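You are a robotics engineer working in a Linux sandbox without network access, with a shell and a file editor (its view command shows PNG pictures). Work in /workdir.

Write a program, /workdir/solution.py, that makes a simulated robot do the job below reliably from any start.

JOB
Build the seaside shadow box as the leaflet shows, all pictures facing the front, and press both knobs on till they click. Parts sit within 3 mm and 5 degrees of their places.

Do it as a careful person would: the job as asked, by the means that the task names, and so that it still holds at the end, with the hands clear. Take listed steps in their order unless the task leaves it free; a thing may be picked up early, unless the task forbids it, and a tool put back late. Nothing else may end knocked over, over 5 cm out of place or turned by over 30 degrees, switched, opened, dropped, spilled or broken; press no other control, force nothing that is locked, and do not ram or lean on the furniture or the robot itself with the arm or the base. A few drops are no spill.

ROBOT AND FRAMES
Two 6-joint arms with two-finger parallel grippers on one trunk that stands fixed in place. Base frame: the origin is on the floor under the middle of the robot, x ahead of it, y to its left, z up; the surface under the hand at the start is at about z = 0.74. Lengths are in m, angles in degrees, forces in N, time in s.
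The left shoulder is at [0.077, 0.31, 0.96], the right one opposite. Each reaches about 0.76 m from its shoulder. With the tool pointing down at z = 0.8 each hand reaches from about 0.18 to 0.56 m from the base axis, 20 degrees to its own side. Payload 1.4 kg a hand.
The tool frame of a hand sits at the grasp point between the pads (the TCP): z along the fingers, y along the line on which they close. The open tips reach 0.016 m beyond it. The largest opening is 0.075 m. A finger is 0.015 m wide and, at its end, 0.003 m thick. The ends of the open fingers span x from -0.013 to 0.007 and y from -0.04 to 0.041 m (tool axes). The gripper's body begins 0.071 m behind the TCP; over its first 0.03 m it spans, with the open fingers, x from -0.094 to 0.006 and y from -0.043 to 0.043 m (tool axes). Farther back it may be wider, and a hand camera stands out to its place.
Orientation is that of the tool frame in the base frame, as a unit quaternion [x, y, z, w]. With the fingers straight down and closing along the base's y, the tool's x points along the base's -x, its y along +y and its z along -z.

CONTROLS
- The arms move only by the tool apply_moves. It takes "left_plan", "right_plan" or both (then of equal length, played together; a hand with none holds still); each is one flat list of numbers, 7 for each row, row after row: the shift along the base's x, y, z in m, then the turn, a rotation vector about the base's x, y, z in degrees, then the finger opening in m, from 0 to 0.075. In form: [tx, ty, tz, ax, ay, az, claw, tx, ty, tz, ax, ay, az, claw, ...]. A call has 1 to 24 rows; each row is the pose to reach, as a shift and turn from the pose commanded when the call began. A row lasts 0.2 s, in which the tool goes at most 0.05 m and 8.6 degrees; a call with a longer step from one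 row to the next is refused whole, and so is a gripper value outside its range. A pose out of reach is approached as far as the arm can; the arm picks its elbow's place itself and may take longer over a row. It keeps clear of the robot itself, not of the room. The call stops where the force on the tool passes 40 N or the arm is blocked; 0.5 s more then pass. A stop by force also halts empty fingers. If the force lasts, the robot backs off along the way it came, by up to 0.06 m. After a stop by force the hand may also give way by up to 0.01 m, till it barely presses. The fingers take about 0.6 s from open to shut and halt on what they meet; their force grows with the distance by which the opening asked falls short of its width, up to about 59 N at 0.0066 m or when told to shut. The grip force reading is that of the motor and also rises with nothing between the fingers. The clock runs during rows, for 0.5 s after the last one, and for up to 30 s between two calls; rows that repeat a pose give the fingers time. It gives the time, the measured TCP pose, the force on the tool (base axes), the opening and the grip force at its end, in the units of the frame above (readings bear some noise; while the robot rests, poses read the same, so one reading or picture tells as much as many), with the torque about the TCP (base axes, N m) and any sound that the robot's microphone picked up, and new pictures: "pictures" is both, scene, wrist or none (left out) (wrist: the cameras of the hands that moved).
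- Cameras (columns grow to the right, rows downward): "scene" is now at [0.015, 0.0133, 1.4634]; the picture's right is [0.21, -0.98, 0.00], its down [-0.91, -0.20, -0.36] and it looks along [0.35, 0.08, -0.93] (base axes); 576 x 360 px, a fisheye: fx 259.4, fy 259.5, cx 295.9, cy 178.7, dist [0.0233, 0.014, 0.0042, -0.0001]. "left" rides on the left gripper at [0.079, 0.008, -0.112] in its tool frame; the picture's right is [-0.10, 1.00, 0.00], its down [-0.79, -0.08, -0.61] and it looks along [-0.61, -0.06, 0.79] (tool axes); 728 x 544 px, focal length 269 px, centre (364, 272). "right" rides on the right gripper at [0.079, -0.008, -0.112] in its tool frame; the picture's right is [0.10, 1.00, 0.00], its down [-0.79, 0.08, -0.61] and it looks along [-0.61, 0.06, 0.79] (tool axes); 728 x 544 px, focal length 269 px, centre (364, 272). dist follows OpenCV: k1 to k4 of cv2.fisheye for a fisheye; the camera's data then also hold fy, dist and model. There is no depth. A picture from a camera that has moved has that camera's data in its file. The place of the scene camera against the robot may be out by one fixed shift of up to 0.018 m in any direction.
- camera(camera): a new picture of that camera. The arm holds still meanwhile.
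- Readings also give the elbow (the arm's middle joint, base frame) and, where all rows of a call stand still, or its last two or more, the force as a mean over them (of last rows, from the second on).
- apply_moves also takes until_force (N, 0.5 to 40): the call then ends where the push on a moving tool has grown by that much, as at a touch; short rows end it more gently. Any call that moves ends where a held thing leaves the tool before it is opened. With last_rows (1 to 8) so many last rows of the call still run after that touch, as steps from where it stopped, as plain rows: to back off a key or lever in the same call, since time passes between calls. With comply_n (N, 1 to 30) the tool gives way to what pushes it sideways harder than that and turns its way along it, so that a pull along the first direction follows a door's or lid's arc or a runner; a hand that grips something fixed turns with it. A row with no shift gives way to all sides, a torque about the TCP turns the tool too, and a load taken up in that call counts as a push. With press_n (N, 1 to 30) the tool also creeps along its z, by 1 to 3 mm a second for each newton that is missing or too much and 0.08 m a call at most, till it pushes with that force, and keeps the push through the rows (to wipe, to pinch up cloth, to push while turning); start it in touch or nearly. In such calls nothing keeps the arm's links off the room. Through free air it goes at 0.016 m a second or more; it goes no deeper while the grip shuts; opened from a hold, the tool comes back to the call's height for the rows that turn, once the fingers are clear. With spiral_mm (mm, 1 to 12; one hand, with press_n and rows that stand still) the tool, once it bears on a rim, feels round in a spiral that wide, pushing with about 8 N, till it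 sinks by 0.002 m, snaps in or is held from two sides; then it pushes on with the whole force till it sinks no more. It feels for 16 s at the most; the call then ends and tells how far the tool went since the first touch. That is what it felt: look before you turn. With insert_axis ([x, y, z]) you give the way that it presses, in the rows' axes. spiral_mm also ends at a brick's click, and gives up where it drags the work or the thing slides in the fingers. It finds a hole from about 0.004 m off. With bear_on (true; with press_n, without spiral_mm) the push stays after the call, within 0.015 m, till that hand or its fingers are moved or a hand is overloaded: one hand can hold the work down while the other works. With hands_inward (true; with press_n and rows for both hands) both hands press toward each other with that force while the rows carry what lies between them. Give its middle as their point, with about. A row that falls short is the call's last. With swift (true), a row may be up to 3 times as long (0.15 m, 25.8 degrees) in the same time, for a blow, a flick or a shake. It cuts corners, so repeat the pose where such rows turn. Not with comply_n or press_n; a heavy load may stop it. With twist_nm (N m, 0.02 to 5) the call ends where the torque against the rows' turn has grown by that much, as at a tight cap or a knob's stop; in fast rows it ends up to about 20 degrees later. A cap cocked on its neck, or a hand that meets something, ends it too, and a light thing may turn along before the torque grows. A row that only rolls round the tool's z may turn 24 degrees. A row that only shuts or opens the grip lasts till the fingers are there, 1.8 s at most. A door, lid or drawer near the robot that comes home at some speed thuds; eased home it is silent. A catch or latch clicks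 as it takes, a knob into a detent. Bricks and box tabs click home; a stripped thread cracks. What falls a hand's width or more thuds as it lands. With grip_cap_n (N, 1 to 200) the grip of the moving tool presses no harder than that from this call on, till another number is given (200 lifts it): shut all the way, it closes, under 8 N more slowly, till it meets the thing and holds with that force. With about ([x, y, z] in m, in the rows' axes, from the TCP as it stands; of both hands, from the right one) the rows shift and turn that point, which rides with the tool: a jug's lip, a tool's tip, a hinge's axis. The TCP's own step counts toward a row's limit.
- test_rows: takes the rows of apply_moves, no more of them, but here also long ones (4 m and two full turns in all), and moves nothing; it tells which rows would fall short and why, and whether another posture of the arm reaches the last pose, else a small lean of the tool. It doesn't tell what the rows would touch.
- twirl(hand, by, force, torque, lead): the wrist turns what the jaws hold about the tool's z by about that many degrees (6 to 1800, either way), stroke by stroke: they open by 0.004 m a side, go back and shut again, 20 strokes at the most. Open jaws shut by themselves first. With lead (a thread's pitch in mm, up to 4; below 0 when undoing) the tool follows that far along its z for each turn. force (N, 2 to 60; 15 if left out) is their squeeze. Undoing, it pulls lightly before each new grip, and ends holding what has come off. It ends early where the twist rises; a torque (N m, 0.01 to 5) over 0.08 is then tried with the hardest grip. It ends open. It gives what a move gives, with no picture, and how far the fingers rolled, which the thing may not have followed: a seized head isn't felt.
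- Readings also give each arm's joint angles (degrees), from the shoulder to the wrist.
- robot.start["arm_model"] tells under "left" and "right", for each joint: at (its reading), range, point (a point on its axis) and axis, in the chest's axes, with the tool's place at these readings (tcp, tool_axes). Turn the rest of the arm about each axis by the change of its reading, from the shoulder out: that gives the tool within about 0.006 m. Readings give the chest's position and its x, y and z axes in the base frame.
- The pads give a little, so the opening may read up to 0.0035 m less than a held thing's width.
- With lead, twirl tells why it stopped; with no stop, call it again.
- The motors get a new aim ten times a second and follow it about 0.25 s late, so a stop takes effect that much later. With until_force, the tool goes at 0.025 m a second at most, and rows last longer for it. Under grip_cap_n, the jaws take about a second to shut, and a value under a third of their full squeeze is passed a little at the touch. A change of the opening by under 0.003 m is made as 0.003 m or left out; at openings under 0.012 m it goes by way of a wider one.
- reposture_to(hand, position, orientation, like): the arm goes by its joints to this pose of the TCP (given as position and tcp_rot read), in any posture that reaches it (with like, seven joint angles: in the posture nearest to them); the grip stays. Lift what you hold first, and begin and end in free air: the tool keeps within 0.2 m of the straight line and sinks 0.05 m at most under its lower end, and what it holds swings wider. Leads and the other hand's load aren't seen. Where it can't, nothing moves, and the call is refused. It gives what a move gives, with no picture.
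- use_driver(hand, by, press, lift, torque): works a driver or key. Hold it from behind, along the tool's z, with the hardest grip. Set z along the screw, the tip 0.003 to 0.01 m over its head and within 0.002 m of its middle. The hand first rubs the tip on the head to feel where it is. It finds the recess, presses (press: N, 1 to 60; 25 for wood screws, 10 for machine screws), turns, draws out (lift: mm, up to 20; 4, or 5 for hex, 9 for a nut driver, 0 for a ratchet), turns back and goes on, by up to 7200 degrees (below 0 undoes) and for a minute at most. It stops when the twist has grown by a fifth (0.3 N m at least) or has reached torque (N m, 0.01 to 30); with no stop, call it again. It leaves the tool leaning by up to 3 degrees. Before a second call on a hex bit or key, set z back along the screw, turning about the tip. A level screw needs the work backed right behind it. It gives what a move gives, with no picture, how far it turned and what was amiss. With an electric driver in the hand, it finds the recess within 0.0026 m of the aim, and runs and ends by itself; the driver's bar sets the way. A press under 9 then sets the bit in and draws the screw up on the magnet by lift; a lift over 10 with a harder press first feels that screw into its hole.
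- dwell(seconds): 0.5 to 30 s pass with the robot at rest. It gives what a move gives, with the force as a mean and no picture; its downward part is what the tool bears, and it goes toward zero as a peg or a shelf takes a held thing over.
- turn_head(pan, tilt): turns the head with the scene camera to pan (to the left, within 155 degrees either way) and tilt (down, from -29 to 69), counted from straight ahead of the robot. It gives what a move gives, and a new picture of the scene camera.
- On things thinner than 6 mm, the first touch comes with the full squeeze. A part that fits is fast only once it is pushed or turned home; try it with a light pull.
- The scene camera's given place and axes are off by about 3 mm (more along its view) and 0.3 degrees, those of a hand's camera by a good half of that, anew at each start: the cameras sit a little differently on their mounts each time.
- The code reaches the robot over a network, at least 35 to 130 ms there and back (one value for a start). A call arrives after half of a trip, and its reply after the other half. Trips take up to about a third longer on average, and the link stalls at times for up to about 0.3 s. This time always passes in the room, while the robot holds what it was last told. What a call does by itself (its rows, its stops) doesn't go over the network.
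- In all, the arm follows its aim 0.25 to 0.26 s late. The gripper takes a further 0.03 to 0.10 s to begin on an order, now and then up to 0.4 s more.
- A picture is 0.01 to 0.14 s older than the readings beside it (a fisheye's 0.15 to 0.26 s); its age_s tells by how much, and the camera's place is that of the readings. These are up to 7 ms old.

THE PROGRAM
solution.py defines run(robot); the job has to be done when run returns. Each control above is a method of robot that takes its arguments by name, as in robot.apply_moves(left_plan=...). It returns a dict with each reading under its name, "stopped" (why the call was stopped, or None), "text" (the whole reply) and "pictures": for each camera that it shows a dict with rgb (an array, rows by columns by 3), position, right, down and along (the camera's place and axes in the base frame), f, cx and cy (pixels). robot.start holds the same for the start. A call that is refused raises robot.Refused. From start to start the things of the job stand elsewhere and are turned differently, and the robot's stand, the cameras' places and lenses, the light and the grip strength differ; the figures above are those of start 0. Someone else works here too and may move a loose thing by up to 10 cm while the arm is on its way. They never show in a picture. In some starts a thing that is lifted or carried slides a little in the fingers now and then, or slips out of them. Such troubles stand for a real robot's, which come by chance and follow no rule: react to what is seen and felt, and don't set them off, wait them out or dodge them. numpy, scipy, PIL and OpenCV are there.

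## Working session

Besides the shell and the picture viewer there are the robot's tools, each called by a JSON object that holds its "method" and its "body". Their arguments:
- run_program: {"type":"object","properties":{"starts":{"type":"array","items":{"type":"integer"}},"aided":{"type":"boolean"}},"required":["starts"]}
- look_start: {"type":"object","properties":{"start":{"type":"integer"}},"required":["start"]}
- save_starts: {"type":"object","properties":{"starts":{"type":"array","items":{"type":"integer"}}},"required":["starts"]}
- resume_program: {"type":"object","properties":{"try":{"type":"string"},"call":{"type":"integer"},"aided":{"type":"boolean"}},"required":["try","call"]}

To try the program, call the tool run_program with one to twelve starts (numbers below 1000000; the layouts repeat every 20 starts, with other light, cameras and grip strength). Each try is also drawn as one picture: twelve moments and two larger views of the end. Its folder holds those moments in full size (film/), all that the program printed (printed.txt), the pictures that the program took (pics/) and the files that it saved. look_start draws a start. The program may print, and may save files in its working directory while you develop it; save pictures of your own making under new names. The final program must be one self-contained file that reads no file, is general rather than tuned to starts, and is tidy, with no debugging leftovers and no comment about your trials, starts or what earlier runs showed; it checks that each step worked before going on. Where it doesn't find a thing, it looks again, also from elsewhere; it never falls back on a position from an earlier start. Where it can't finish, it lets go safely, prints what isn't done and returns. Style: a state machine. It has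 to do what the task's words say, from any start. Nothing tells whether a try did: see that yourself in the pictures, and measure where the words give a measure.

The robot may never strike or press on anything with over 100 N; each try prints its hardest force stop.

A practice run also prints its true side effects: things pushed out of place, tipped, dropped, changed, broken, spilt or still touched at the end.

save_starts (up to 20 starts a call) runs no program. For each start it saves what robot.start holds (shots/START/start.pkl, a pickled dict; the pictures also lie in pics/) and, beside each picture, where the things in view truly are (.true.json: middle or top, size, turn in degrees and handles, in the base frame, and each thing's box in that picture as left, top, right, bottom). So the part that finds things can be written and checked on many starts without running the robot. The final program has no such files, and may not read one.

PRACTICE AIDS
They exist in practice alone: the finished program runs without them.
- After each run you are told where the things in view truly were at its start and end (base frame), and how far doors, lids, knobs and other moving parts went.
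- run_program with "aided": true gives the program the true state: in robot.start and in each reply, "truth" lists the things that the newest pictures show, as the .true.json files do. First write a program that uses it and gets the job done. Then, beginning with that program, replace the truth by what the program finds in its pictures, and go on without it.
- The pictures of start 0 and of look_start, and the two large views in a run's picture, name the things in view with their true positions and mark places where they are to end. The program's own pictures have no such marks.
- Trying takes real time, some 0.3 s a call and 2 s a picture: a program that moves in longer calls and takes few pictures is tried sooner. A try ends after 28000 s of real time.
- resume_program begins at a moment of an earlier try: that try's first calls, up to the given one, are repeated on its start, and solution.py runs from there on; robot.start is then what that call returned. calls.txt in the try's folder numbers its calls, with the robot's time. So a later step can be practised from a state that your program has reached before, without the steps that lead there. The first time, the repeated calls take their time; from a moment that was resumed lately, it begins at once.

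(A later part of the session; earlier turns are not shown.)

```bash
cd /workdir && cat src/20_render.py src/30_track.py
```

```text
# ---------------------------------------------------------------------------
# Meshes and a small renderer
# ---------------------------------------------------------------------------
class Mesh:
    """Convex, flat-coloured faces, and the boxes that bound them. Sizes are given in mm and kept in m."""

    def __init__(self):
        self.faces, self.colours, self.normals, self.shades, self.solids = [], [], [], [], []

    def fill(self, corners):
        low, high = np.min(corners, 0) * MM, np.max(corners, 0) * MM
        self.solids.append((shift(*(low + high) / 2), (high - low) / 2))
        return self

    def face(self, corners, colour, outward, shade=None):
        corners = np.array(corners, float) * MM
        normal = np.cross(corners - corners.mean(0), np.roll(corners, -1, 0) - corners.mean(0)).sum(0)
        size = np.linalg.norm(normal)
        if size > 1e-12:
            self.faces.append(corners)
            self.normals.append(normal / size * (1 if normal @ outward >= 0 else -1))
            self.colours.append(colour)
            self.shades.append(np.nan if shade is None else shade)
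        return self

    def loft(self, first, second, colour, ends=(True, True)):
        """The convex solid between two rings of corners. An end may have a colour of its own."""
        first, second = np.array(first, float), np.array(second, float)
        middle = (first.mean(0) + second.mean(0)) / 2
        for k in range(len(first)):
            quad = np.array([first[k - 1], first[k], second[k], second[k - 1]])
            self.face(quad, colour, quad.mean(0) - middle)
        for ring, end in zip((first, second), ends):
            if end:
                self.face(ring, colour if end is True else end, ring.mean(0) - middle)
        return self.fill(np.vstack([first, second]))

    def block(self, xs, ys, zs, colour, top=True):
        ring = [(xs[0], ys[0]), (xs[1], ys[0]), (xs[1], ys[1]), (xs[0], ys[1])]
        return self.loft([(x, y, zs[0]) for x, y in ring], [(x, y, zs[1]) for x, y in ring], colour, (True, top))

    def drum(self, x, y, zs, radii, colour, top=True):
        rings = [[(x + u, y + v, z) for u, v in disc(0, 0, r)] for z, r in zip(zs, radii)]
        return self.loft(*rings, colour, (False, top))

    def add(self, other, T=np.eye(4)):
        self.faces += [apply(T, face) for face in other.faces]
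        self.normals += [T[:3, :3] @ normal for normal in other.normals]
        self.colours += other.colours
        self.shades += other.shades
        self.solids += [(T @ middle, half) for middle, half in other.solids]
        return self

    def skin(self, spacing=0.016):
        """Points on the outsides of the bounding boxes."""
        points = []
        for middle, half in self.solids:
            grid = np.stack(np.meshgrid(*(np.linspace(-h, h, 2 + int(2 * h / spacing)) for h in half)), -1)
            points.append(apply(middle, grid[(np.abs(grid) > half - 1e-9).sum(-1) >= 2]))
        return np.vstack(points)

    def packed(self):
        if getattr(self, "count", None) != len(self.faces):
            self.count = len(self.faces)
            self.corners = np.vstack(self.faces)
            self.starts = np.cumsum([0] + [len(face) for face in self.faces])
            self.table = np.array(self.normals), np.array(self.colours, float), np.array(self.shades)
        return self


def disc(x, y, radius, count=16):
    angles = np.arange(count) * 2 * np.pi / count
    return np.c_[x + radius * np.cos(angles), y + radius * np.sin(angles)]


class Lens:
    """A pinhole camera's focal length, centre and picture size, in pixels."""

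    def __init__(self, f, cx, cy, width, height):
        self.f, self.cx, self.cy, self.width, self.height = f, cx, cy, width, height

    def project(self, points):
        points = np.atleast_2d(points)
        return points[:, :2] / np.maximum(points[:, 2:], 1e-3) * self.f + (self.cx, self.cy)

    def rays(self, pixels):
        pixels = np.atleast_2d(pixels)
        return np.c_[(pixels - (self.cx, self.cy)) / self.f, np.ones(len(pixels))]

    def scaled(self, factor):
        return Lens(self.f * factor, (self.cx + 0.5) * factor - 0.5, (self.cy + 0.5) * factor - 0.5,
                    int(self.width * factor), int(self.height * factor))

    def cropped(self, x0, y0, x1, y1):
        return Lens(self.f, self.cx - x0, self.cy - y0, x1 - x0, y1 - y0)


def clip_near(corners, near=0.012):
    kept = []
    for a, b in zip(corners, np.roll(corners, -1, 0)):
        if a[2] >= near:
            kept.append(a)
        if (a[2] >= near) != (b[2] >= near):
            kept.append(a + (b - a) * (near - a[2]) / (b[2] - a[2]))
    return np.array(kept)


def render(items, camera, lens, fine=2):
    """Draws (mesh, pose) items from a camera pose, fine times oversampled.

    Gives the colour picture, and for each of its pixels the nearest item within it
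    (-1 for the table) and that item's inverse depth.
    """
    big = lens.scaled(fine)
    nearness = np.zeros((big.height, big.width), np.float32)
    index = np.zeros(nearness.shape, np.int32)
    xs = ((np.arange(big.width) - big.cx) / big.f).astype(np.float32)
    ys = ((np.arange(big.height) - big.cy) / big.f).astype(np.float32)
    palette, owners = [np.array([TABLE_COLOUR], float)], [-1]
    to_camera = inverse(camera)
    for number, (mesh, T) in enumerate(items):
        normals, colours, shades = mesh.packed().table
        upward = np.clip(normals @ T[2, :3], 0, 1)
        palette.append(colours * np.where(np.isnan(shades), 0.66 + 0.34 * upward, shades)[:, None])
        local = to_camera @ T
        points = apply(local, mesh.corners)
        normals = normals @ local[:3, :3].T
        firsts = mesh.starts[:-1]
        offsets = (normals * points[firsts]).sum(1)
        pixels = big.project(points)
        low, high = np.minimum.reduceat(pixels, firsts), np.maximum.reduceat(pixels, firsts)
        closest = np.minimum.reduceat(points[:, 2], firsts)
        inside = (high >= 0).all(1) & (low < (big.width, big.height)).all(1)
        ahead = np.maximum.reduceat(points[:, 2], firsts) > 0.012
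        for k in np.flatnonzero((offsets < -1e-6) & ahead & (inside | (closest < 0.012))):
            span = slice(mesh.starts[k], mesh.starts[k + 1])
            outline = pixels[span] if closest[k] >= 0.012 else big.project(clip_near(points[span]))
            x0, y0 = np.maximum(np.ceil(outline.min(0)), 0).astype(int)
            x1, y1 = np.minimum(np.floor(outline.max(0)) + 1, (big.width, big.height)).astype(int)
            if x1 <= x0 or y1 <= y0:
                continue
            following = np.concatenate([outline[1:], outline[:1]])
            rise = following[:, 1] - outline[:, 1]
            along = (np.arange(y0, y1)[:, None] - outline[:, 1]) / np.where(rise == 0, 1e-12, rise)
            crossing = outline[:, 0] + along * (following[:, 0] - outline[:, 0])
            met = (along >= 0) & (along <= 1)
            left = np.where(met, crossing, 1e9).min(1).astype(np.float32)[:, None]
            right = np.where(met, crossing, -1e9).max(1).astype(np.float32)[:, None]
            columns = np.arange(x0, x1, dtype=np.float32)
            a, b, c = (normals[k] / offsets[k]).astype(np.float32)
            here = (a * xs[x0:x1] + c) + (b * ys[y0:y1])[:, None]
            window = nearness[y0:y1, x0:x1]
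            wins = (columns >= left) & (columns <= right) & (here > window)
            np.copyto(window, here, where=wins)
            np.copyto(index[y0:y1, x0:x1], len(owners) + k, where=wins)
        owners += [number] * len(offsets)
    size = (lens.width, lens.height)
    colour = cv2.resize(np.take(np.vstack(palette).astype(np.uint8), index, 0), size, interpolation=cv2.INTER_AREA)
    middle = slice(fine // 2, None, fine)
    return colour, np.take(np.array(owners, np.int16), index[middle, middle]), nearness[middle, middle]


# ---------------------------------------------------------------------------
# Comparing a rendered view with a real picture
# ---------------------------------------------------------------------------
CHANNELS = np.array([[0.33, 0.45, 0.22], [1.5, -1.5, 0.0], [-0.6, -0.6, 1.2]], np.float32)


def features(rgb, blur=0.7):
    """Log brightness and two log colour ratios: steps in them hardly depend on the light."""
    return cv2.transform(np.log(cv2.GaussianBlur(rgb.astype(np.float32), (0, 0), blur) + 14), CHANNELS)


def gradients(image):
    return (cv2.Sobel(image, cv2.CV_32F, 1, 0, scale=0.125), cv2.Sobel(image, cv2.CV_32F, 0, 1, scale=0.125))


def sample(image, x, y):
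    return cv2.remap(image, x.astype(np.float32), y.astype(np.float32), cv2.INTER_LINEAR,
                     borderMode=cv2.BORDER_REPLICATE)


class Picture:
    """A pinhole picture, with its features at full, half and quarter size."""

    def __init__(self, rgb, lens):
        self.rgb, self.lens, self.levels = rgb, lens, {}

    def level(self, shrink):
        if shrink not in self.levels:
            lens = self.lens.scaled(1 / shrink)
            whole = self.rgb[:lens.height * shrink, :lens.width * shrink]
            small = cv2.resize(whole, (lens.width, lens.height), interpolation=cv2.INTER_AREA)
            self.levels[shrink] = lens, features(small)
        return self.levels[shrink]


def camera_pose(shot):
    axes = np.array([shot["right"], shot["down"], shot["along"]]).T
    return pose(shot["position"], Rotation.from_matrix(axes).as_matrix())


def hand_picture(shot):
    height, width = shot["rgb"].shape[:2]
    return Picture(shot["rgb"], Lens(shot["f"], shot["cx"] - 0.5, shot["cy"] - 0.5, width, height))


def overhead_picture(shot):
    """The fisheye's picture as a pinhole camera in its place would take it, looking straight down; and that pose."""
    lens = Lens(320, 340, 400, 680, 380)
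    overhead = pose(shot["position"], np.array([[0, -1, 0], [-1, 0, 0], [0, 0, -1.0]]))
    pixels = np.mgrid[:lens.height, :lens.width][::-1].reshape(2, -1).T
    rays = lens.rays(pixels) @ (inverse(camera_pose(shot)) @ overhead)[:3, :3].T
    radius = np.hypot(rays[:, 0], rays[:, 1]) + 1e-9
    angle = np.arctan2(radius, rays[:, 2])
    scale = angle * np.polyval([*shot["dist"][::-1], 1], angle ** 2) / radius
    x, y = (shot[centre] - 0.5 + shot[focal] * rays[:, k] * scale
            for k, (centre, focal) in enumerate((("cx", "f"), ("cy", "fy"))))
    maps = (values.reshape(lens.height, lens.width).astype(np.float32) for values in (x, y))
    return Picture(cv2.remap(shot["rgb"], *maps, cv2.INTER_CUBIC, borderMode=cv2.BORDER_REPLICATE), lens), overhead


def window_round(items, camera, lens, margin):
    """The part of the picture in which the items lie, or None."""
    points = np.vstack([apply(inverse(camera) @ T, mesh.packed().corners) for mesh, T in items])
    if points[:, 2].max() < 0.02:
        return None
    pixels = lens.project(points)
    x0, y0 = np.maximum(pixels.min(0) - margin, 0).astype(int)
    x1, y1 = np.minimum(pixels.max(0) + margin, (lens.width, lens.height)).astype(int)
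    return (x0, y0, x1, y1) if min(x1 - x0, y1 - y0) > 8 else None


class Edges:
    """Points on the edges of a rendered view, and how well the picture matches them when shifted.

    targets are the items whose edges count, others only stand in front or behind, and
    nothing near the screens (the hand's own fingers) is used.
    """
    STEP = 0.5

    def __init__(self, picture, camera, targets, others=(), screens=(), shrink=1, reach=4, most=500):
        lens, real = picture.level(shrink)
        self.count = 0
        window = window_round(targets, camera, lens, 8)
        if window is None:
            return
        crop = lens.cropped(*window)
        colour, owner, nearness = render([*targets, *others, *screens], camera, crop, 2 if shrink < 4 else 3)
        drawn = features(colour)
        gx, gy = gradients(drawn)
        xx, xy, yy = (np.einsum("ijk,ijk->ij", a, b) for a, b in ((gx, gx), (gx, gy), (gy, gy)))
        strength = np.sqrt(xx + yy)
        usable = strength > 0.045
        if screens:
            hidden = (owner >= len(targets) + len(others)).astype(np.uint8)
            usable &= cv2.dilate(hidden, disc_kernel(max(2, 4 // shrink))) == 0
        usable[:4] = usable[-4:] = usable[:, :4] = usable[:, -4:] = False
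        v, u = np.nonzero(usable)
        if not len(u):
            return
        angle = 0.5 * np.arctan2(2 * xy[v, u], xx[v, u] - yy[v, u])
        normal = np.c_[np.cos(angle), np.sin(angle)]
        across = np.rint(normal).astype(int)
        ridge = ((strength[v, u] >= strength[v + across[:, 1], u + across[:, 0]])
                 & (strength[v, u] > strength[v - across[:, 1], u - across[:, 0]]))
        u, v, normal = u[ridge], v[ridge], normal[ridge]
        around = np.array([(0, 0), (1, 0), (-1, 0), (0, 1), (0, -1), (1, 1), (1, -1), (-1, 1), (-1, -1)])
        us, vs = u[:, None] + around[:, 0], v[:, None] + around[:, 1]
        pick = np.arange(len(u)), nearness[vs, us].argmax(1)
        item, near = owner[vs, us][pick], nearness[vs, us][pick]
        chosen = []
        for number in range(len(targets)):
            own = np.flatnonzero(item == number)
            chosen.append(own[np.random.default_rng(0).permutation(len(own))[:most]])
        chosen = np.concatenate(chosen)
        self.count = len(chosen)
        if not self.count:
            return
        self.item, self.normal = item[chosen], normal[chosen]
        local = np.c_[u, v][chosen].astype(float)
        self.pixel = local + window[:2]
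        self.point = crop.rays(local) / near[chosen, None]
        self.focal = lens.f
        self.shifts = np.arange(-reach, reach + 0.01, self.STEP)
        self._match(drawn, local, real, reach)

    def _slopes(self, image, pixels, half):
        """The change of the features across each edge, smoothed along it."""
        steps = np.arange(-half - self.STEP, half + self.STEP + 0.01, self.STEP)
        nx, ny = self.normal[:, :1], self.normal[:, 1:]
        values = sum(sample(image, pixels[:, :1] + nx * steps - ny * side, pixels[:, 1:] + ny * steps + nx * side)
                     for side in (-1.2, 0, 1.2)) / 3
        return (values[:, 2:] - values[:, :-2]) / (2 * self.STEP)

    def _match(self, drawn, local, real, reach, half=3.0):
        """Scores each shift. Where the colours agree the brightness may step the wrong way, as it does in shadows."""
        taper = np.exp(-0.5 * (np.arange(-half, half + 0.01, self.STEP) / 2.0) ** 2).astype(np.float32)
        wanted, seen = self._slopes(drawn, local, half), self._slopes(real, self.pixel, half + reach)
        windows = np.lib.stride_tricks.sliding_window_view(seen, len(taper), 1)
        products = np.einsum("nsct,ntc->cns", windows, wanted * taper[:, None])
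        light, colour = products[0], products[1] + products[2]
        product = colour + np.maximum(light, np.minimum(-0.7 * light, 2 * colour))
        energy = np.lib.stride_tricks.sliding_window_view((seen ** 2).sum(2), len(taper), 1) @ taper
        self.contrast = np.sqrt((wanted ** 2).sum(2) @ taper)
        floor = (0.22 * self.contrast[:, None]) ** 2 + 0.035 ** 2
        self.score = product / (self.contrast[:, None] * np.sqrt(energy + floor))

    def peaks(self, expected, spread):
        """For each point, the best match near the expected shift: its shift and its score."""
        rows = np.arange(self.count)
        inner = self.score[:, 1:-1]
        summit = (inner >= self.score[:, :-2]) & (inner > self.score[:, 2:])
        merit = np.where(summit, inner - 0.15 * ((self.shifts[1:-1] - expected[:, None]) / spread) ** 2, -1e9)
        best = merit.argmax(1) + 1
        before, at, after = (self.score[rows, best + k] for k in (-1, 0, 1))
        fraction = np.clip(0.5 * (after - before) / np.maximum(2 * at - before - after, 1e-6), -1, 1)
        return self.shifts[best] + fraction * self.STEP, np.where(summit.any(1), at, 0)

    def solve(self, maps, blurs, prior, start, trusted):
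        """The step that best lays the edges on the picture, given a prior (information, mean 0).

        For each target, maps holds its step in the camera's frame for a unit of each unknown,
        blurs the spread of that step which no picture removes, and trusted whether to use it.
        start is the step that the rendering already contains. Gives the whole step, the
        information that the picture adds, and each point's agreement from 0 to 1.
        """
        slopes = pixel_slopes(self.point, self.normal, self.focal)
        members = [np.flatnonzero(self.item == number) for number in range(len(maps))]
        step, expected = np.zeros(len(start)), np.zeros(self.count)
        spread = max(self.shifts[-1] * 0.6, 1.0)
        for _ in range(9):
            found, score = self.peaks(expected, spread)
            agreement = np.clip((score - 0.3) / 0.4, 0, 1) / (1 + ((found - expected) / (0.8 * spread)) ** 2) ** 2
            weighted = slopes * (0.8 * agreement * np.minimum(self.contrast / 0.3, 1))[:, None]
            information, pull = np.zeros(prior.shape), -prior @ start
            for own, moves, blur, used in zip(members, maps, blurs, trusted):
                if used and len(own):
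                    sharp = weighted[own].T @ slopes[own]
                    softened = moves.T @ np.linalg.inv(np.eye(6) + sharp @ blur)
                    information += softened @ sharp @ moves
                    pull += softened @ (weighted[own].T @ found[own])
            step = np.linalg.solve(information + prior, pull)
            expected = (slopes * (maps @ step)[self.item]).sum(1)
            spread = max(spread * 0.7, 0.9)
        return start + step, information, np.clip((score - 0.3) / 0.3, 0, 1) * (np.abs(found - expected) < 1.2)


def pixel_slopes(points, directions, focal):
    """How far points move along directions in the picture, in pixels, for a step in the camera's frame."""
    x, y, z = np.atleast_2d(points).T
    nx, ny = np.asarray(directions, float).T
    by_shift = focal * np.c_[nx / z, ny / z, -(nx * x + ny * y) / z ** 2]
    return np.c_[by_shift, np.cross(points, by_shift)]


def disc_kernel(radius):
    return cv2.getStructuringElement(cv2.MORPH_ELLIPSE, (2 * radius + 1, 2 * radius + 1))


def direction_field(image):
    """Gradients scaled to about unit length wherever there is an edge."""
    field = np.dstack(gradients(image))
    return field / np.sqrt((field ** 2).sum(2, keepdims=True) + 0.06 ** 2)
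```

```bash
cd /workdir && cat src/40_parts.py
```

```text
# ---------------------------------------------------------------------------
# The kit. Every part has x to the right, y to the back and z up from its foot (mm).
# ---------------------------------------------------------------------------
TABLE_Z = 0.74
BOARD_TOP, FLOOR_TOP, POST_TOP, PIN_TOP, LID_THICKNESS, SOCKET_DEPTH = 7.0, 12.0, 103.0, 118.5, 5.8, 8.6
PINS = (np.array([-80.5, -54.5]), np.array([80.5, 54.5]))

TABLE_COLOUR, SAND, SEA, BEECH = (200, 172, 130), (200, 182, 124), (72, 142, 190), (205, 172, 122)
WALNUT, WALNUT_TOP, PLYWOOD, SLATE = (128, 82, 54), (158, 110, 80), (165, 118, 88), (104, 108, 112)
WHITE, RED, YELLOW, GREEN = (235, 230, 222), (180, 42, 44), (220, 175, 45), (80, 150, 70)
PALE_BLUE, TEAL, NAVY, CHARCOAL = (170, 205, 225), (85, 165, 165), (35, 85, 150), (62, 62, 64)


def rectangle(x0, x1, z0, z1):
    return [(x0, z0), (x1, z0), (x1, z1), (x0, z1)]


def stroke(a, b, width):
    a, b = np.array(a, float), np.array(b, float)
    side = np.array([b[1] - a[1], a[0] - b[0]]) * width / 2 / np.linalg.norm(b - a)
    return [a - side, b - side, b + side, a + side]


def plate(pieces, paint=(), edge=PLYWOOD, back=BEECH):
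    """A 4 mm plate from convex (outline, colour) pieces, with painted shapes on its front."""
    mesh = Mesh()
    for outline, colour in pieces:
        mesh.loft([(x, -2, z) for x, z in outline], [(x, 2, z) for x, z in outline], edge, (colour, back or colour))
    for layer, (outline, colour) in enumerate(paint):
        for side in (-1, 1)[:1 if back else 2]:
            mesh.face([(x, side * (2.02 + 0.002 * layer), z) for x, z in outline], colour, (0, side, 0))
    return mesh


def tab(length, colour=PLYWOOD, height=9.5):
    return rectangle(-length / 2, length / 2, 0, height), colour


def breakers(length, count, top, drop, colour, foam, tab_length):
    width = length / count
    arc = [(width / 2 * s, top - drop * s * s) for s in np.linspace(1, -1, 7)]
    pieces, paint = [tab(tab_length)], []
    for middle in (np.arange(count) - (count - 1) / 2) * width:
        foot = [(middle - width / 2, 9.5), (middle + width / 2, 9.5)]
        pieces.append((foot + [(middle + x, z) for x, z in arc], foam))
        paint.append((foot + [(middle + x, z - 2.6) for x, z in arc], colour))
    return plate(pieces, paint)


def huts_mesh():
    pieces, paint = [tab(30)], []
    for x, colour in ((-20, RED), (0, YELLOW), (20, GREEN)):
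        foot = [(x - 10, 9.5), (x + 10, 9.5)]
        pieces.append((foot + [(x + 10, 35.7), (x, 45), (x - 10, 35.7)], WHITE))
        paint += [(foot + [(x + 10, 33.2), (x, 42.3), (x - 10, 33.2)], colour),
                  (rectangle(x - 4.2, x + 4.2, 13.2, 32), WHITE), (disc(x, 37.8, 2.1, 8), WHITE)]
    return plate(pieces, paint)


def boat_mesh():
    return plate([tab(18, (45, 110, 160), 21.5), ([(-15, 21.5), (15, 21.5), (22, 31.5), (-22, 31.5)], RED),
                  ([(-20.5, 31.5), (21, 31.5), (11, 47), (-10.6, 47)], WHITE),
                  ([(-10.6, 47), (11, 47), (1, 62), (-1, 62)], WHITE)],
                 [([(-17, 33.5), (-2, 33.5), (-2, 58)], YELLOW), (rectangle(-1, 1, 31.5, 62), WALNUT),
                  ([(-18.5, 27.2), (18.5, 27.2), (19.5, 29), (-19.5, 29)], WHITE)])


def pier_mesh():
    return plate([tab(38), (rectangle(-34, 34, 9.5, 44), (105, 165, 195)), (rectangle(-28, -2, 44, 54), WHITE),
                  ([(-30, 54), (0, 54), (-9, 61), (-21, 61)], GREEN)],
                 [(rectangle(-34, 34, 40, 44), WALNUT)]
                 + [(rectangle(x - 1.2, x + 1.2, 9.5, 40), WALNUT) for x in range(-30, 31, 10)]
                 + [(rectangle(x - 1.5, x + 1.5, 46, 52), (35, 55, 90)) for x in (-24, -18, -12, -6)])


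def lighthouse_mesh():
    def band(z0, z1):
        a, b = (10.3 - (z - 25) * 4 / 45 for z in (z0, z1))
        return [(-a, z0), (a, z0), (b, z1), (-b, z1)]

    return plate([tab(22), ([(-18, 9.5), (18, 9.5), (16, 20), (11, 25), (-12, 25), (-17, 21)], (105, 95, 88)),
                  (band(25, 70), RED), (rectangle(-8.3, 8.3, 70, 73), (35, 32, 30)),
                  (rectangle(-5, 5, 73, 79.7), YELLOW), ([(-6.8, 79.7), (6.8, 79.7), (0, 87)], RED)],
                 [(band(z0, z1), WHITE) for z0, z1 in ((25, 31.7), (39.5, 46.7), (54.5, 61.7))])


def wheel_mesh():
    cabins = disc(0, 58, 23.5, 12)
    return plate([tab(26), (disc(0, 58, 29, 24), PALE_BLUE),
                  ([(-19.7, 9.5), (19.7, 9.5), (10.5, 31.5), (-10.5, 31.5)], PALE_BLUE)],
                 [(stroke((0, 58), (x, 9.5), 2.5), (70, 82, 92)) for x in (-16, 16)]
                 + [(disc(x, z, 3.7, 10), (RED, YELLOW, (125, 75, 165))[k % 3]) for k, (x, z) in enumerate(cabins)]
                 + [(disc(0, 58, 3, 10), RED)])


def side_mesh():
    return plate([(rectangle(-50, 50, 0, 90), WHITE)],
                 [(rectangle(x, x + 8, 0, 90), TEAL) for x in range(-44, 44, 16)], WHITE, None)


def sky_mesh():
    return plate([(rectangle(-76, 76, 0, 90), (125, 180, 230))],
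                 [(rectangle(-76, 76, 0, 30.5), (50, 115, 170)), (disc(15, 73, 9), (245, 210, 70))], BEECH, BEECH)


def pane_mesh():
    """Only the pane's white border is drawn; its middle is clear."""
    border = (rectangle(-76, -66, 0, 90), rectangle(66, 76, 0, 90), rectangle(-66, 66, 83, 90),
              rectangle(-66, 66, 0, 7))
    return plate([(outline, WHITE) for outline in border], (), (150, 158, 158), (175, 178, 176))


def add_socket(mesh, x, y, z, length, height, colour, floor, slot=4.7, wall=3.0, lead=1.0):
    def ring(grow, level):
        a, b = (length + slot - 4) / 2 + grow, slot / 2 + grow
        return np.array([(u, v, level) for u, v in rectangle(x - a, x + a, y - b, y + b)])

    rings = [ring(wall, z), ring(wall, z + height), ring(lead, z + height), ring(0, z + height - 1.5 * lead),
             ring(0, z + 0.05)]
    up = np.array([0, 0, 1])
    for k, outward in enumerate(np.array([(-1, 0, 0), (0, -1, 0), (1, 0, 0), (0, 1, 0)])):
        for a, b, facing, shade in zip(rings, rings[1:], (outward, up, up, -outward), (0.6, 1, 0.92, 0.42)):
            mesh.face([a[k - 1], a[k], b[k], b[k - 1]], colour, facing, shade)
    mesh.face(rings[-1], floor, up, 0.7).fill(np.vstack(rings))


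def post_mesh():
    """A corner post with its two grooves; its outer corner is at the origin."""
    mesh, neck = Mesh(), POST_TOP - 1.5
    pillars = ((-11.6, 0, -11.6, 0, (1, 0, 1, 0)), (-16, -7.9, -16, -7.9, (0, 1, 0, 1)),
               (-16, -11.6, -3.3, 0, (0, 0, 1, 0)), (-3.3, 0, -16, -11.6, (1, 0, 0, 0)))
    for x0, x1, y0, y1, grooved in pillars:
        low = rectangle(x0, x1, y0, y1)
        high = rectangle(*(np.array([x0, x1, y0, y1]) + 1.2 * np.array(grooved) * (1, -1, 1, -1)))
        for k, (outward, side) in enumerate((((-1, 0, 0), 0), ((0, -1, 0), 2), ((1, 0, 0), 1), ((0, 1, 0), 3))):
            a, b = low[k - 1], low[k]
            mesh.face([(*a, FLOOR_TOP), (*b, FLOOR_TOP), (*b, neck), (*a, neck)], WALNUT, outward,
                      0.25 if grooved[side] else None)
            mesh.face([(*a, neck), (*b, neck), (*high[k], POST_TOP), (*high[k - 1], POST_TOP)], WALNUT, outward)
        mesh.face([(*corner, POST_TOP) for corner in high], WALNUT_TOP, (0, 0, 1))
    return mesh.fill([(-16, -16, FLOOR_TOP), (0, 0, POST_TOP)])


# For each cutout: its mesh, the length of its tab, its holder on the board, its socket in the box,
# the height to which the fingertips reach down, and how far off its middle they may pinch.
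CUTOUTS = {
    "surf": (breakers(128, 7, 25, 4.5, (165, 205, 200), WHITE, 60), 60, (-62, -105), (0, -36), 12.5, 18),
    "beach huts": (huts_mesh(), 30, (85, -105), (-36, -17), 22, 0),
    "boat": (boat_mesh(), 18, (85, -50), (38, -17), 32, 0),
    "wave": (breakers(132, 6, 36, 4.5, NAVY, (130, 170, 215), 76), 76, (-62, -50), (0, 1), 15, 11),
    "pier": (pier_mesh(), 38, (-75, 10), (-32, 19), 26, 10),
    "lighthouse": (lighthouse_mesh(), 22, (95, 10), (48, 21), 54, 0),
    "big wheel": (wheel_mesh(), 26, (15, 10), (4, 37), 60, 0),
}
SIDE_HOLDERS, SKY_HOLDER, PANE_HOLDER, RAILS = ((66, 85), (-66, 85)), (-30, 115), (-30, 60), (-108, 48)
HOLDER_DEPTH = 12.0


def box_mesh():
    mesh, post = Mesh().block((-88, 88), (-62, 62), (0, FLOOR_TOP), WALNUT, SAND), post_mesh()
    mesh.face([(x, -62.1, z) for x, z in rectangle(-28, 28, 1, 11)], (190, 145, 50), (0, -1, 0))
    for x, y in rectangle(-1, 1, -1, 1):
        mesh.add(post, pose((88 * x * MM, 62 * y * MM, 0), np.diag([x, y, 1.0])))
    for x, y in PINS:
        mesh.drum(x, y, (POST_TOP, PIN_TOP - 2), (3, 3), BEECH, False).drum(x, y, (PIN_TOP - 2, PIN_TOP), (3, 1.8), BEECH)
    for name, (_, length, _, (x, y), _, _) in CUTOUTS.items():
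        add_socket(mesh, x, y, FLOOR_TOP, length, SOCKET_DEPTH,
                   (205, 185, 130) if name in ("surf", "beach huts") else SEA, (120, 105, 80))
    return mesh


def board_mesh(holders, rails=()):
    mesh = Mesh().block((-140, 140), (-140, 140), (0, BOARD_TOP), CHARCOAL, SLATE)
    for (x, y), length, depth in holders:
        add_socket(mesh, x, y, BOARD_TOP, length, depth, BEECH, CHARCOAL)
    for x in rails:
        mesh.block((x - 4, x + 4), (-100, -20), (BOARD_TOP, 15.5), BEECH)
    return mesh


def lid_mesh():
    mesh, top = Mesh(), LID_THICKNESS
    for s in (-1, 1):
        mesh.block((-88, 88), (44 * s, 62 * s), (0, top), WALNUT, WALNUT_TOP)
        mesh.block((68 * s, 88 * s), (-44, 44), (0, top), WALNUT, WALNUT_TOP)
        mesh.block((70 * s, 83.3 * s), (-7, 7), (top, 17), WALNUT)
    for x, y in PINS:
        mesh.face([(*corner, top + 0.05) for corner in disc(x, y, 3.5)], (50, 34, 24), (0, 0, 1))
    return mesh.block((-83, 83), (-7, 7), (17, 27.3), WALNUT, WALNUT_TOP)


def knob_mesh():
    return Mesh().drum(0, 0, (0, 14.3), (9.1, 9.1), RED, False).drum(0, 0, (14.3, 17), (9.1, 6.6), (195, 52, 54))


def leaflet_mesh():
    """The leaflet on its easel, with its title and pictures as plain patches."""
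    patches = [(rectangle(-182, -20, 272, 284), (130, 128, 126)), (rectangle(-143, -58, 18, 80), (140, 112, 95)),
               (rectangle(52, 148, 14, 80), (155, 118, 70))]
    patches += [(rectangle(x - 29, x + 29, z, z + 46), (178, 170, 160)) for x in (-150, -50, 50, 150) for z in (102, 186)]
    sheet = plate([(rectangle(-210, 210, 0, 297), WHITE)], patches, WHITE, WHITE)
    return Mesh().add(sheet, turn("x", -30) @ shift(y=2 * MM)).block((-210, 210), (6, 185), (0, 4), WHITE)


# ---------------------------------------------------------------------------
# The hand, in the tool frame (mm)
# ---------------------------------------------------------------------------
FINGER_TIP = 16 * MM
# Up the finger: height, far edge, thickness.
FINGER_PROFILE = np.array([(15.7, -3.8, 2.8), (9.2, -12, 3.9), (-0.8, -21.6, 5.5), (-12.8, -30.8, 7.9),
                           (-25.8, -43.8, 13.3), (-38.8, -53, 18.6), (-50.8, -64, 23.5), (-61, -82, 26)])
MIRROR = pose(matrix=np.diag([1.0, -1.0, 1.0]))
DOWN = pose(matrix=np.diag([-1.0, 1.0, -1.0]))


def finger_rings(heights):
    rings = []
    for z in heights:
        far, thick = (np.interp(-z, -FINGER_PROFILE[:, 0], FINGER_PROFILE[:, k]) for k in (1, 2))
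        inner = (15.7 - z) * 0.038
        rings.append([(far, inner, z), (6.6, inner, z), (6.6, thick, z), (far, 0.2 * inner + 0.8 * thick, z)])
    return np.array(rings)


def finger_mesh():
    mesh, rings = Mesh(), finger_rings(FINGER_PROFILE[:, 0])
    for lower, upper in zip(rings, rings[1:]):
        mesh.loft(lower, upper, (50, 50, 52))
    mesh.shades = [1.0] * len(mesh.shades)
    return mesh


FINGER = finger_mesh()
CARRIAGE = Mesh().block((-94, 8), (-28, 29), (-72, -53), CHARCOAL)
PALM = (Mesh().block((-94, 7), (-50, 50), (-100, -62), CHARCOAL).drum(-44, 0, (-200, -100), (34, 34), CHARCOAL)
        .block((69, 89), (-16, 16), (-140, -124), CHARCOAL))


def hand_items(T, width):
    jaws = T @ shift(y=width / 2), T @ MIRROR @ shift(y=width / 2)
    return [(mesh, jaw) for mesh in (FINGER, CARRIAGE) for jaw in jaws] + [(PALM, T)]


def hand_probes(width):
    """Balls (x, y, z, radius in m) that outline the hand with its camera."""
    rings = finger_rings(np.arange(15.7, -62, -7.0))
    outer = np.vstack([rings[:, 2] + share * (rings[:, 3] - rings[:, 2]) for share in (0, 0.33, 0.67, 1)])
    outer[:, 1] += width / 2 / MM
    fingers = np.c_[np.vstack([outer, outer * (1, -1, 1)]), np.zeros(2 * len(outer))]
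    body = [(x, y, -78, 12) for x in np.linspace(-82, -5, 6) for y in np.linspace(-36, 36, 5)]
    wrist = [(-44, 0, -115, 40), (-44, 0, -165, 45), (20, 0, -122, 8), (45, 0, -120, 8), (82, 0, -117, 22)]
    return np.vstack([fingers, body, wrist]) * MM
```

```bash
cd /workdir && cat src/50_belief.py src/55_view.py
```

```text
# ---------------------------------------------------------------------------
# The belief: where everything is, and how surely (one Kalman filter)
# ---------------------------------------------------------------------------
def sigmas(mm, degrees):
    """Standard deviations of a step, from shifts in mm and turns in degrees (one for all, or one per axis)."""
    return np.r_[np.broadcast_to(mm, 3) * MM, np.radians(np.broadcast_to(degrees, 3))]


def flat(mm, degrees):
    """Standard deviations for a thing that stands on a level surface."""
    return sigmas((mm, mm, 0.1), (0.03, 0.03, degrees))


class Thing:
    """Anything with a pose against a parent (None for the base frame)."""

    def __init__(self, name, mesh, parent, local):
        self.name, self.mesh, self.parent, self.local = name, mesh, parent, local
        self.slopes, self.span = np.eye(6), None

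    def pose(self):
        return self.local if self.parent is None else self.parent.pose() @ self.local

    def item(self):
        return self.mesh, self.pose()

    def advance(self, step):
        self.local = self.local @ nudge(step)

    def rides_on(self, other):
        return self is other or (self.parent is not None and self.parent.rides_on(other))


class Joints(Thing):
    """The tool's pose as the motors read it, corrected by an offset for each joint."""

    def __init__(self, chain, shoulder):
        super().__init__("joints", None, shoulder, np.eye(4))
        self.chain, self.offsets = chain, np.zeros(6)
        self.reading, self.angles, self.places = chain.tool, chain.rest, None

    def advance(self, step):
        self.offsets = self.offsets + np.degrees(step)
        self.local, self.places, self.slopes = self.chain.forward(self.angles + self.offsets)

    def read(self, reading):
        self.reading, self.angles = reading, self.chain.solve(reading)[0]
        self.advance(np.zeros(6))


class Belief:
    """The things, and the joint covariance of a small step of each against its parent."""

    def __init__(self):
        self.things, self.spread = [], np.zeros((0, 0))

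    def add(self, thing, sigma):
        size = len(self.spread)
        thing.span, self.spread = slice(size, size + 6), np.pad(self.spread, (0, 6))
        self.things.append(thing)
        self.loosen(thing, sigma)
        return thing

    def loosen(self, thing, sigma, about=np.eye(4)):
        """The thing may have moved by so much, about a frame given in its own."""
        root = adjoint(about) * sigma
        self.spread[thing.span, thing.span] += root @ root.T

    def fade(self, thing, share, sigma):
        """Keeps only a share of what is known of the thing's step."""
        self.spread[thing.span] *= share
        self.spread[:, thing.span] *= share
        self.loosen(thing, sigma * np.sqrt(1 - share ** 2))

    def put(self, thing, parent, local, sigma):
        thing.parent, thing.local = parent, local
        self.fade(thing, 0, sigma)

    def slopes(self, thing):
        """The thing's step, in its own frame, for a unit of each unknown."""
        result, back, link = np.zeros((6, len(self.spread))), inverse(thing.pose()), thing
        while link is not None:
            result[:, link.span] = adjoint(back @ link.pose()) @ link.slopes
            link = link.parent
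        return result

    def slopes_from(self, viewer, thing):
        """The thing's step against a viewer, in the viewer's frame."""
        return adjoint(inverse(viewer.pose()) @ thing.pose()) @ self.slopes(thing) - self.slopes(viewer)

    def attach(self, thing, parent):
        """From now on the thing rides on another parent."""
        before, place = self.slopes(thing), thing.pose()
        thing.parent, thing.local = parent, place if parent is None else inverse(parent.pose()) @ place
        change = np.eye(len(self.spread))
        change[thing.span] += before - self.slopes(thing)
        self.spread = change @ self.spread @ change.T

    @contextlib.contextmanager
    def riding(self, things, carrier):
        """For a while, some loose things ride on a carrier."""
        for thing in things:
            self.attach(thing, carrier)
        try:
            yield
        finally:
            for thing in things:
                self.attach(thing, None)

    def gain(self, rows, noise):
        return self.spread @ rows.T @ np.linalg.inv(rows @ self.spread @ rows.T + np.diag(np.square(noise)))

    def tell(self, rows, surprise, noise):
        """Takes in a measurement: rows times the unknowns are surprise, give or take noise."""
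        gain = self.gain(rows, noise)
        self.advance(gain @ surprise)
        self.spread = self.spread - gain @ rows @ self.spread

    def steer(self, thing, local, about, axes, sigma):
        """The thing is now at a new pose against its parent, as far as some axes of a frame in it go."""
        rows = np.zeros((6, len(self.spread)))
        rows[:, thing.span] = adjoint(inverse(about))
        self.tell(rows[axes], step_of(inverse(thing.local @ about) @ local @ about)[axes], sigma[axes])

    def advance(self, step):
        for thing in self.things:
            thing.advance(step[thing.span])

    def state(self):
        return self.spread.copy(), [dict(vars(thing)) for thing in self.things]

    def restore(self, state):
        self.spread = state[0].copy()
        for thing, values in zip(self.things, state[1]):
            vars(thing).update(values)


# ---------------------------------------------------------------------------
# Seeing: fitting the belief to one picture, and searching it for a thing
# ---------------------------------------------------------------------------
class Match:
    """How well a thing's edges lay on a picture: the number of points, and the share that agreed."""

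    def __init__(self, agreement=()):
        self.count = len(agreement)
        self.share = float(np.mean(agreement)) if self.count else 0.0
        self.seen = self.count >= 10 and self.share >= 0.4
        self.clear = self.seen and self.share >= 0.55
        self.missing = self.count >= 20 and not self.seen


def overall(matches):
    """The share of all the matched things' points that agreed."""
    return np.average([match.share for match in matches.values()], weights=[match.count + 1e-9 for match in matches.values()])


class View:
    """One picture, the camera that took it, and a function that lists the items that may hide parts of it."""

    def __init__(self, belief, picture, camera, screens=list):
        self.belief, self.picture, self.camera, self.screens, self.fields = belief, picture, camera, screens, {}

    def corners(self, thing):
        """Some of the thing's corners that lie in the picture, in the camera's frame."""
        lens, corners = self.picture.lens, thing.mesh.packed().corners
        points = apply(inverse(self.camera.pose()) @ thing.pose(), corners[::1 + len(corners) // 60])
        pixels = lens.project(points)
        return points[(points[:, 2] > 0.03) & (pixels >= 0).all(1) & (pixels < (lens.width, lens.height)).all(1)]

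    def doubt(self, thing):
        """How many pixels the thing may be off in the picture (one standard deviation)."""
        points, moves = self.corners(thing), self.belief.slopes_from(self.camera, thing)
        if not len(points):
            return 0.0
        spread = moves @ self.belief.spread @ moves.T
        rows = [pixel_slopes(points, axis, self.picture.lens.f) for axis in np.eye(2)]
        return np.sqrt(max(((slopes @ spread) * slopes).sum(1).mean() for slopes in rows))

    def field(self, shrink):
        """The directions of the picture's edges, save where something screens it."""
        if shrink not in self.fields:
            lens, real = self.picture.level(shrink)
            hidden = (render(self.screens(), self.camera.pose(), lens, 1)[1] >= 0).astype(np.uint8)
            self.fields[shrink] = direction_field(real) * (cv2.dilate(hidden, disc_kernel(2)) == 0)[..., None]
        return self.fields[shrink]

    def slide(self, things, move, reach, shrink):
        """Draws the things, after a move, and slides the drawing over the picture by up to reach pixels.

        Gives the best score, the shift in pixels, and the middle of the things' edges in the
        camera's frame; or None if they are not in view.
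        """
        lens, camera = self.picture.level(shrink)[0], self.camera.pose()
        items = [(thing.mesh, move @ thing.pose()) for thing in things]
        window = window_round(items, camera, lens, 3)
        if window is None:
            return None
        crop = lens.cropped(*window)
        colour, owner, nearness = render(items, camera, crop)
        own = (owner >= 0).astype(np.uint8)
        template = direction_field(features(colour)) * cv2.dilate(own, disc_kernel(1))[..., None]
        weight = (template ** 2).sum(2)
        v, u = np.nonzero((weight > 0.3) & (own > 0))
        if len(u) < 8:
            return None
        r, (x0, y0, x1, y1) = int(np.ceil(reach / shrink)), window
        area = np.pad(self.field(shrink), ((r, r), (r, r), (0, 0)))[y0:y1 + 2 * r, x0:x1 + 2 * r]
        scores = sum(cv2.matchTemplate(area[..., k:k + 3].copy(), template[..., k:k + 3].copy(), cv2.TM_CCORR)
                     for k in (0, 3))
        _, best, _, place = cv2.minMaxLoc(scores / weight.sum())
        middle = crop.rays([[u.mean(), v.mean()]])[0] / nearness[v, u].mean()
        return best, (np.array(place) - r) * float(shrink), middle

    def span(self, thing, place):
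        """The thing's size in the picture, in pixels, if it were at a pose."""
        size = np.ptp(thing.mesh.packed().corners, axis=0).max()
        return size * self.picture.lens.f / gap(place, self.camera.pose())[0]

    def rough_step(self, things, axis):
        """A first step that lays the things roughly on the picture, by a turn about an axis and a shift."""
        lens, camera, place = self.picture.lens, self.camera.pose(), things[0].pose()
        moves = self.belief.slopes_from(self.camera, things[0])
        turning = axis @ camera[:3, :3] @ moves[3:]
        count = int(np.degrees(np.sqrt(turning @ self.belief.spread @ turning)))
        reach, shrink = min(3 * self.doubt(things[0]), 90), 2 if self.span(things[0], place) > 180 else 1
        best, step = -np.inf, np.zeros(len(turning))
        for angle in np.radians(2.5) * np.arange(-count, count + 1):
            spin = pose(place[:3, 3], rotation(axis * angle)) @ shift(*-place[:3, 3])
            found = self.slide(things, spin, reach, shrink)
            if found and found[0] > best:
                best, pixels, middle = found
                before = apply(inverse(spin @ camera) @ camera, middle)
                rows = np.vstack([pixel_slopes(before, np.eye(2), lens.f) @ moves, turning])
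                surprise = np.r_[(lens.project(middle) - lens.project(before))[0] + pixels, angle]
                step = self.belief.gain(rows, (0.7, 0.7, np.radians(0.7))) @ surprise
        return step

    def study(self, things, others=(), doubt=None, axis=None):
        """Fits the belief to the things' edges, the first thing being the main one. Gives each thing's Match.

        doubt is how many pixels that thing may be off, and axis the one about which it may be turned the most.
        """
        belief, matches = self.belief, {thing: Match() for thing in things}
        things = [thing for thing in things if len(self.corners(thing))]
        if not things:
            return matches
        before, prior = belief.state(), np.linalg.inv(belief.spread)
        step, information = np.zeros(len(prior)), 0
        if doubt is None:
            doubt = self.doubt(things[0])
            if doubt > 3.5:
                step = self.rough_step(things, self.camera.pose()[:3, 2] if axis is None else axis)
        levels = [(2, 4), (1, 3), (1, 2)]
        if self.span(things[0], things[0].pose()) < 120:
            levels = [(1, 4), (1, 3), (1, 2)]
        elif doubt > 2.5:
            levels = [(4, 4), (2, 4), (2, 3), (1, 3), (1, 2)]
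        for shrink, reach in levels:
            belief.restore(before)
            belief.advance(step)
            camera = self.camera.pose()
            edges = Edges(self.picture, camera, [thing.item() for thing in things],
                          [thing.item() for thing in others], self.screens(), shrink, reach)
            if not edges.count:
                continue
            maps = np.array([belief.slopes_from(self.camera, thing) for thing in things])
            blurs = [self.blur(inverse(camera) @ thing.pose()) for thing in things]
            result = edges.solve(maps, blurs, prior, step, [True] * len(things))
            if (shrink, reach) == levels[-1]:
                matches.update({thing: Match(result[2][edges.item == k]) for k, thing in enumerate(things)})
                result = edges.solve(maps, blurs, prior, step, [matches[thing].seen for thing in things])
                information = result[1]
            step = result[0]
        belief.restore(before)
        if any(match.seen for match in matches.values()):
            belief.advance(step)
            belief.spread = np.linalg.inv(prior + information)
        return matches

    def blur(self, place):
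        """The spread of a thing's pose that one picture leaves, for faults of the lens and of the model."""
        root = adjoint(place) * sigmas(0.1 + 0.25 * np.linalg.norm(place[:3, 3]) / self.picture.lens.f / MM, 0.08)
        return root @ root.T

    def on_level(self, pixels, z):
        """Where the rays through the pixels meet a height."""
        camera = self.camera.pose()
        rays = self.picture.lens.rays(pixels) @ camera[:3, :3].T
        return camera[:3, 3] + rays * ((z - camera[2, 3]) / np.minimum(rays[:, 2], -0.05))[:, None]

    def slid(self, things, guess, distance, shrink):
        """The best match of the things when the first is slid over its level from a guess: score and pose."""
        camera, lens = self.camera.pose(), self.picture.lens
        reach = min(distance * lens.f / gap(guess, camera)[0], 120)
        found = self.slide(things, guess @ inverse(things[0].pose()), reach, shrink)
        if not found:
            return -1.0, guess
        middle = apply(camera, found[2])
        return found[0], shift(*self.on_level(lens.project(found[2]) + found[1], middle[2])[0] - middle) @ guess

    def search(self, things, guesses, distance, sigma, others=(), keep=4):
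        """Seeks the first thing, with those riding on it, within a distance of the guessed poses.

        If it is found the belief takes it in. Gives its Match.
        """
        belief, thing = self.belief, things[0]
        span = self.span(thing, guesses[0]) if guesses else 0
        shrink = 4 if span > 200 else 2 if span > 50 else 1
        ranked = sorted((self.slid(things, guess, distance, shrink) for guess in guesses), key=lambda pair: -pair[0])
        ranked = sorted((self.slid(things, guess, 0.02, max(shrink // 2, 1)) for _, guess in ranked[:3 * keep]),
                        key=lambda pair: -pair[0])
        before, tried = belief.state(), []
        best = 0, Match(), before
        for _, guess in ranked:
            if len(tried) < keep and all(np.greater(gap(guess, other), (0.01, 8)).any() for other in tried):
                tried.append(guess)
                belief.restore(before)
                belief.put(thing, None, guess, sigma)
                matches = self.study(things, others, doubt=3 if shrink > 2 else 0)
                if matches[thing].seen and overall(matches) > best[0]:
                    best = overall(matches), matches[thing], belief.state()
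        belief.restore(best[2])
        return best[1]

    def red_spots(self, z, diameter):
        """The places, on a level, of red patches of about that size."""
        rgb = cv2.GaussianBlur(self.picture.rgb, (0, 0), 0.7).astype(np.float32)
        red = (rgb[..., 0] > 1.75 * rgb[..., 1] + 8) & (rgb[..., 0] > 1.6 * rgb[..., 2] + 8)
        count, _, stats, middles = cv2.connectedComponentsWithStats(red.astype(np.uint8))
        if count < 2:
            return []
        places, camera = self.on_level(middles[1:], z), self.camera.pose()
        across = diameter * self.picture.lens.f / ((places - camera[:3, 3]) @ camera[:3, 2])
        fill = stats[1:, cv2.CC_STAT_AREA] / across ** 2
        return list(places[(fill > 0.2) & (fill < 2.6)])
```

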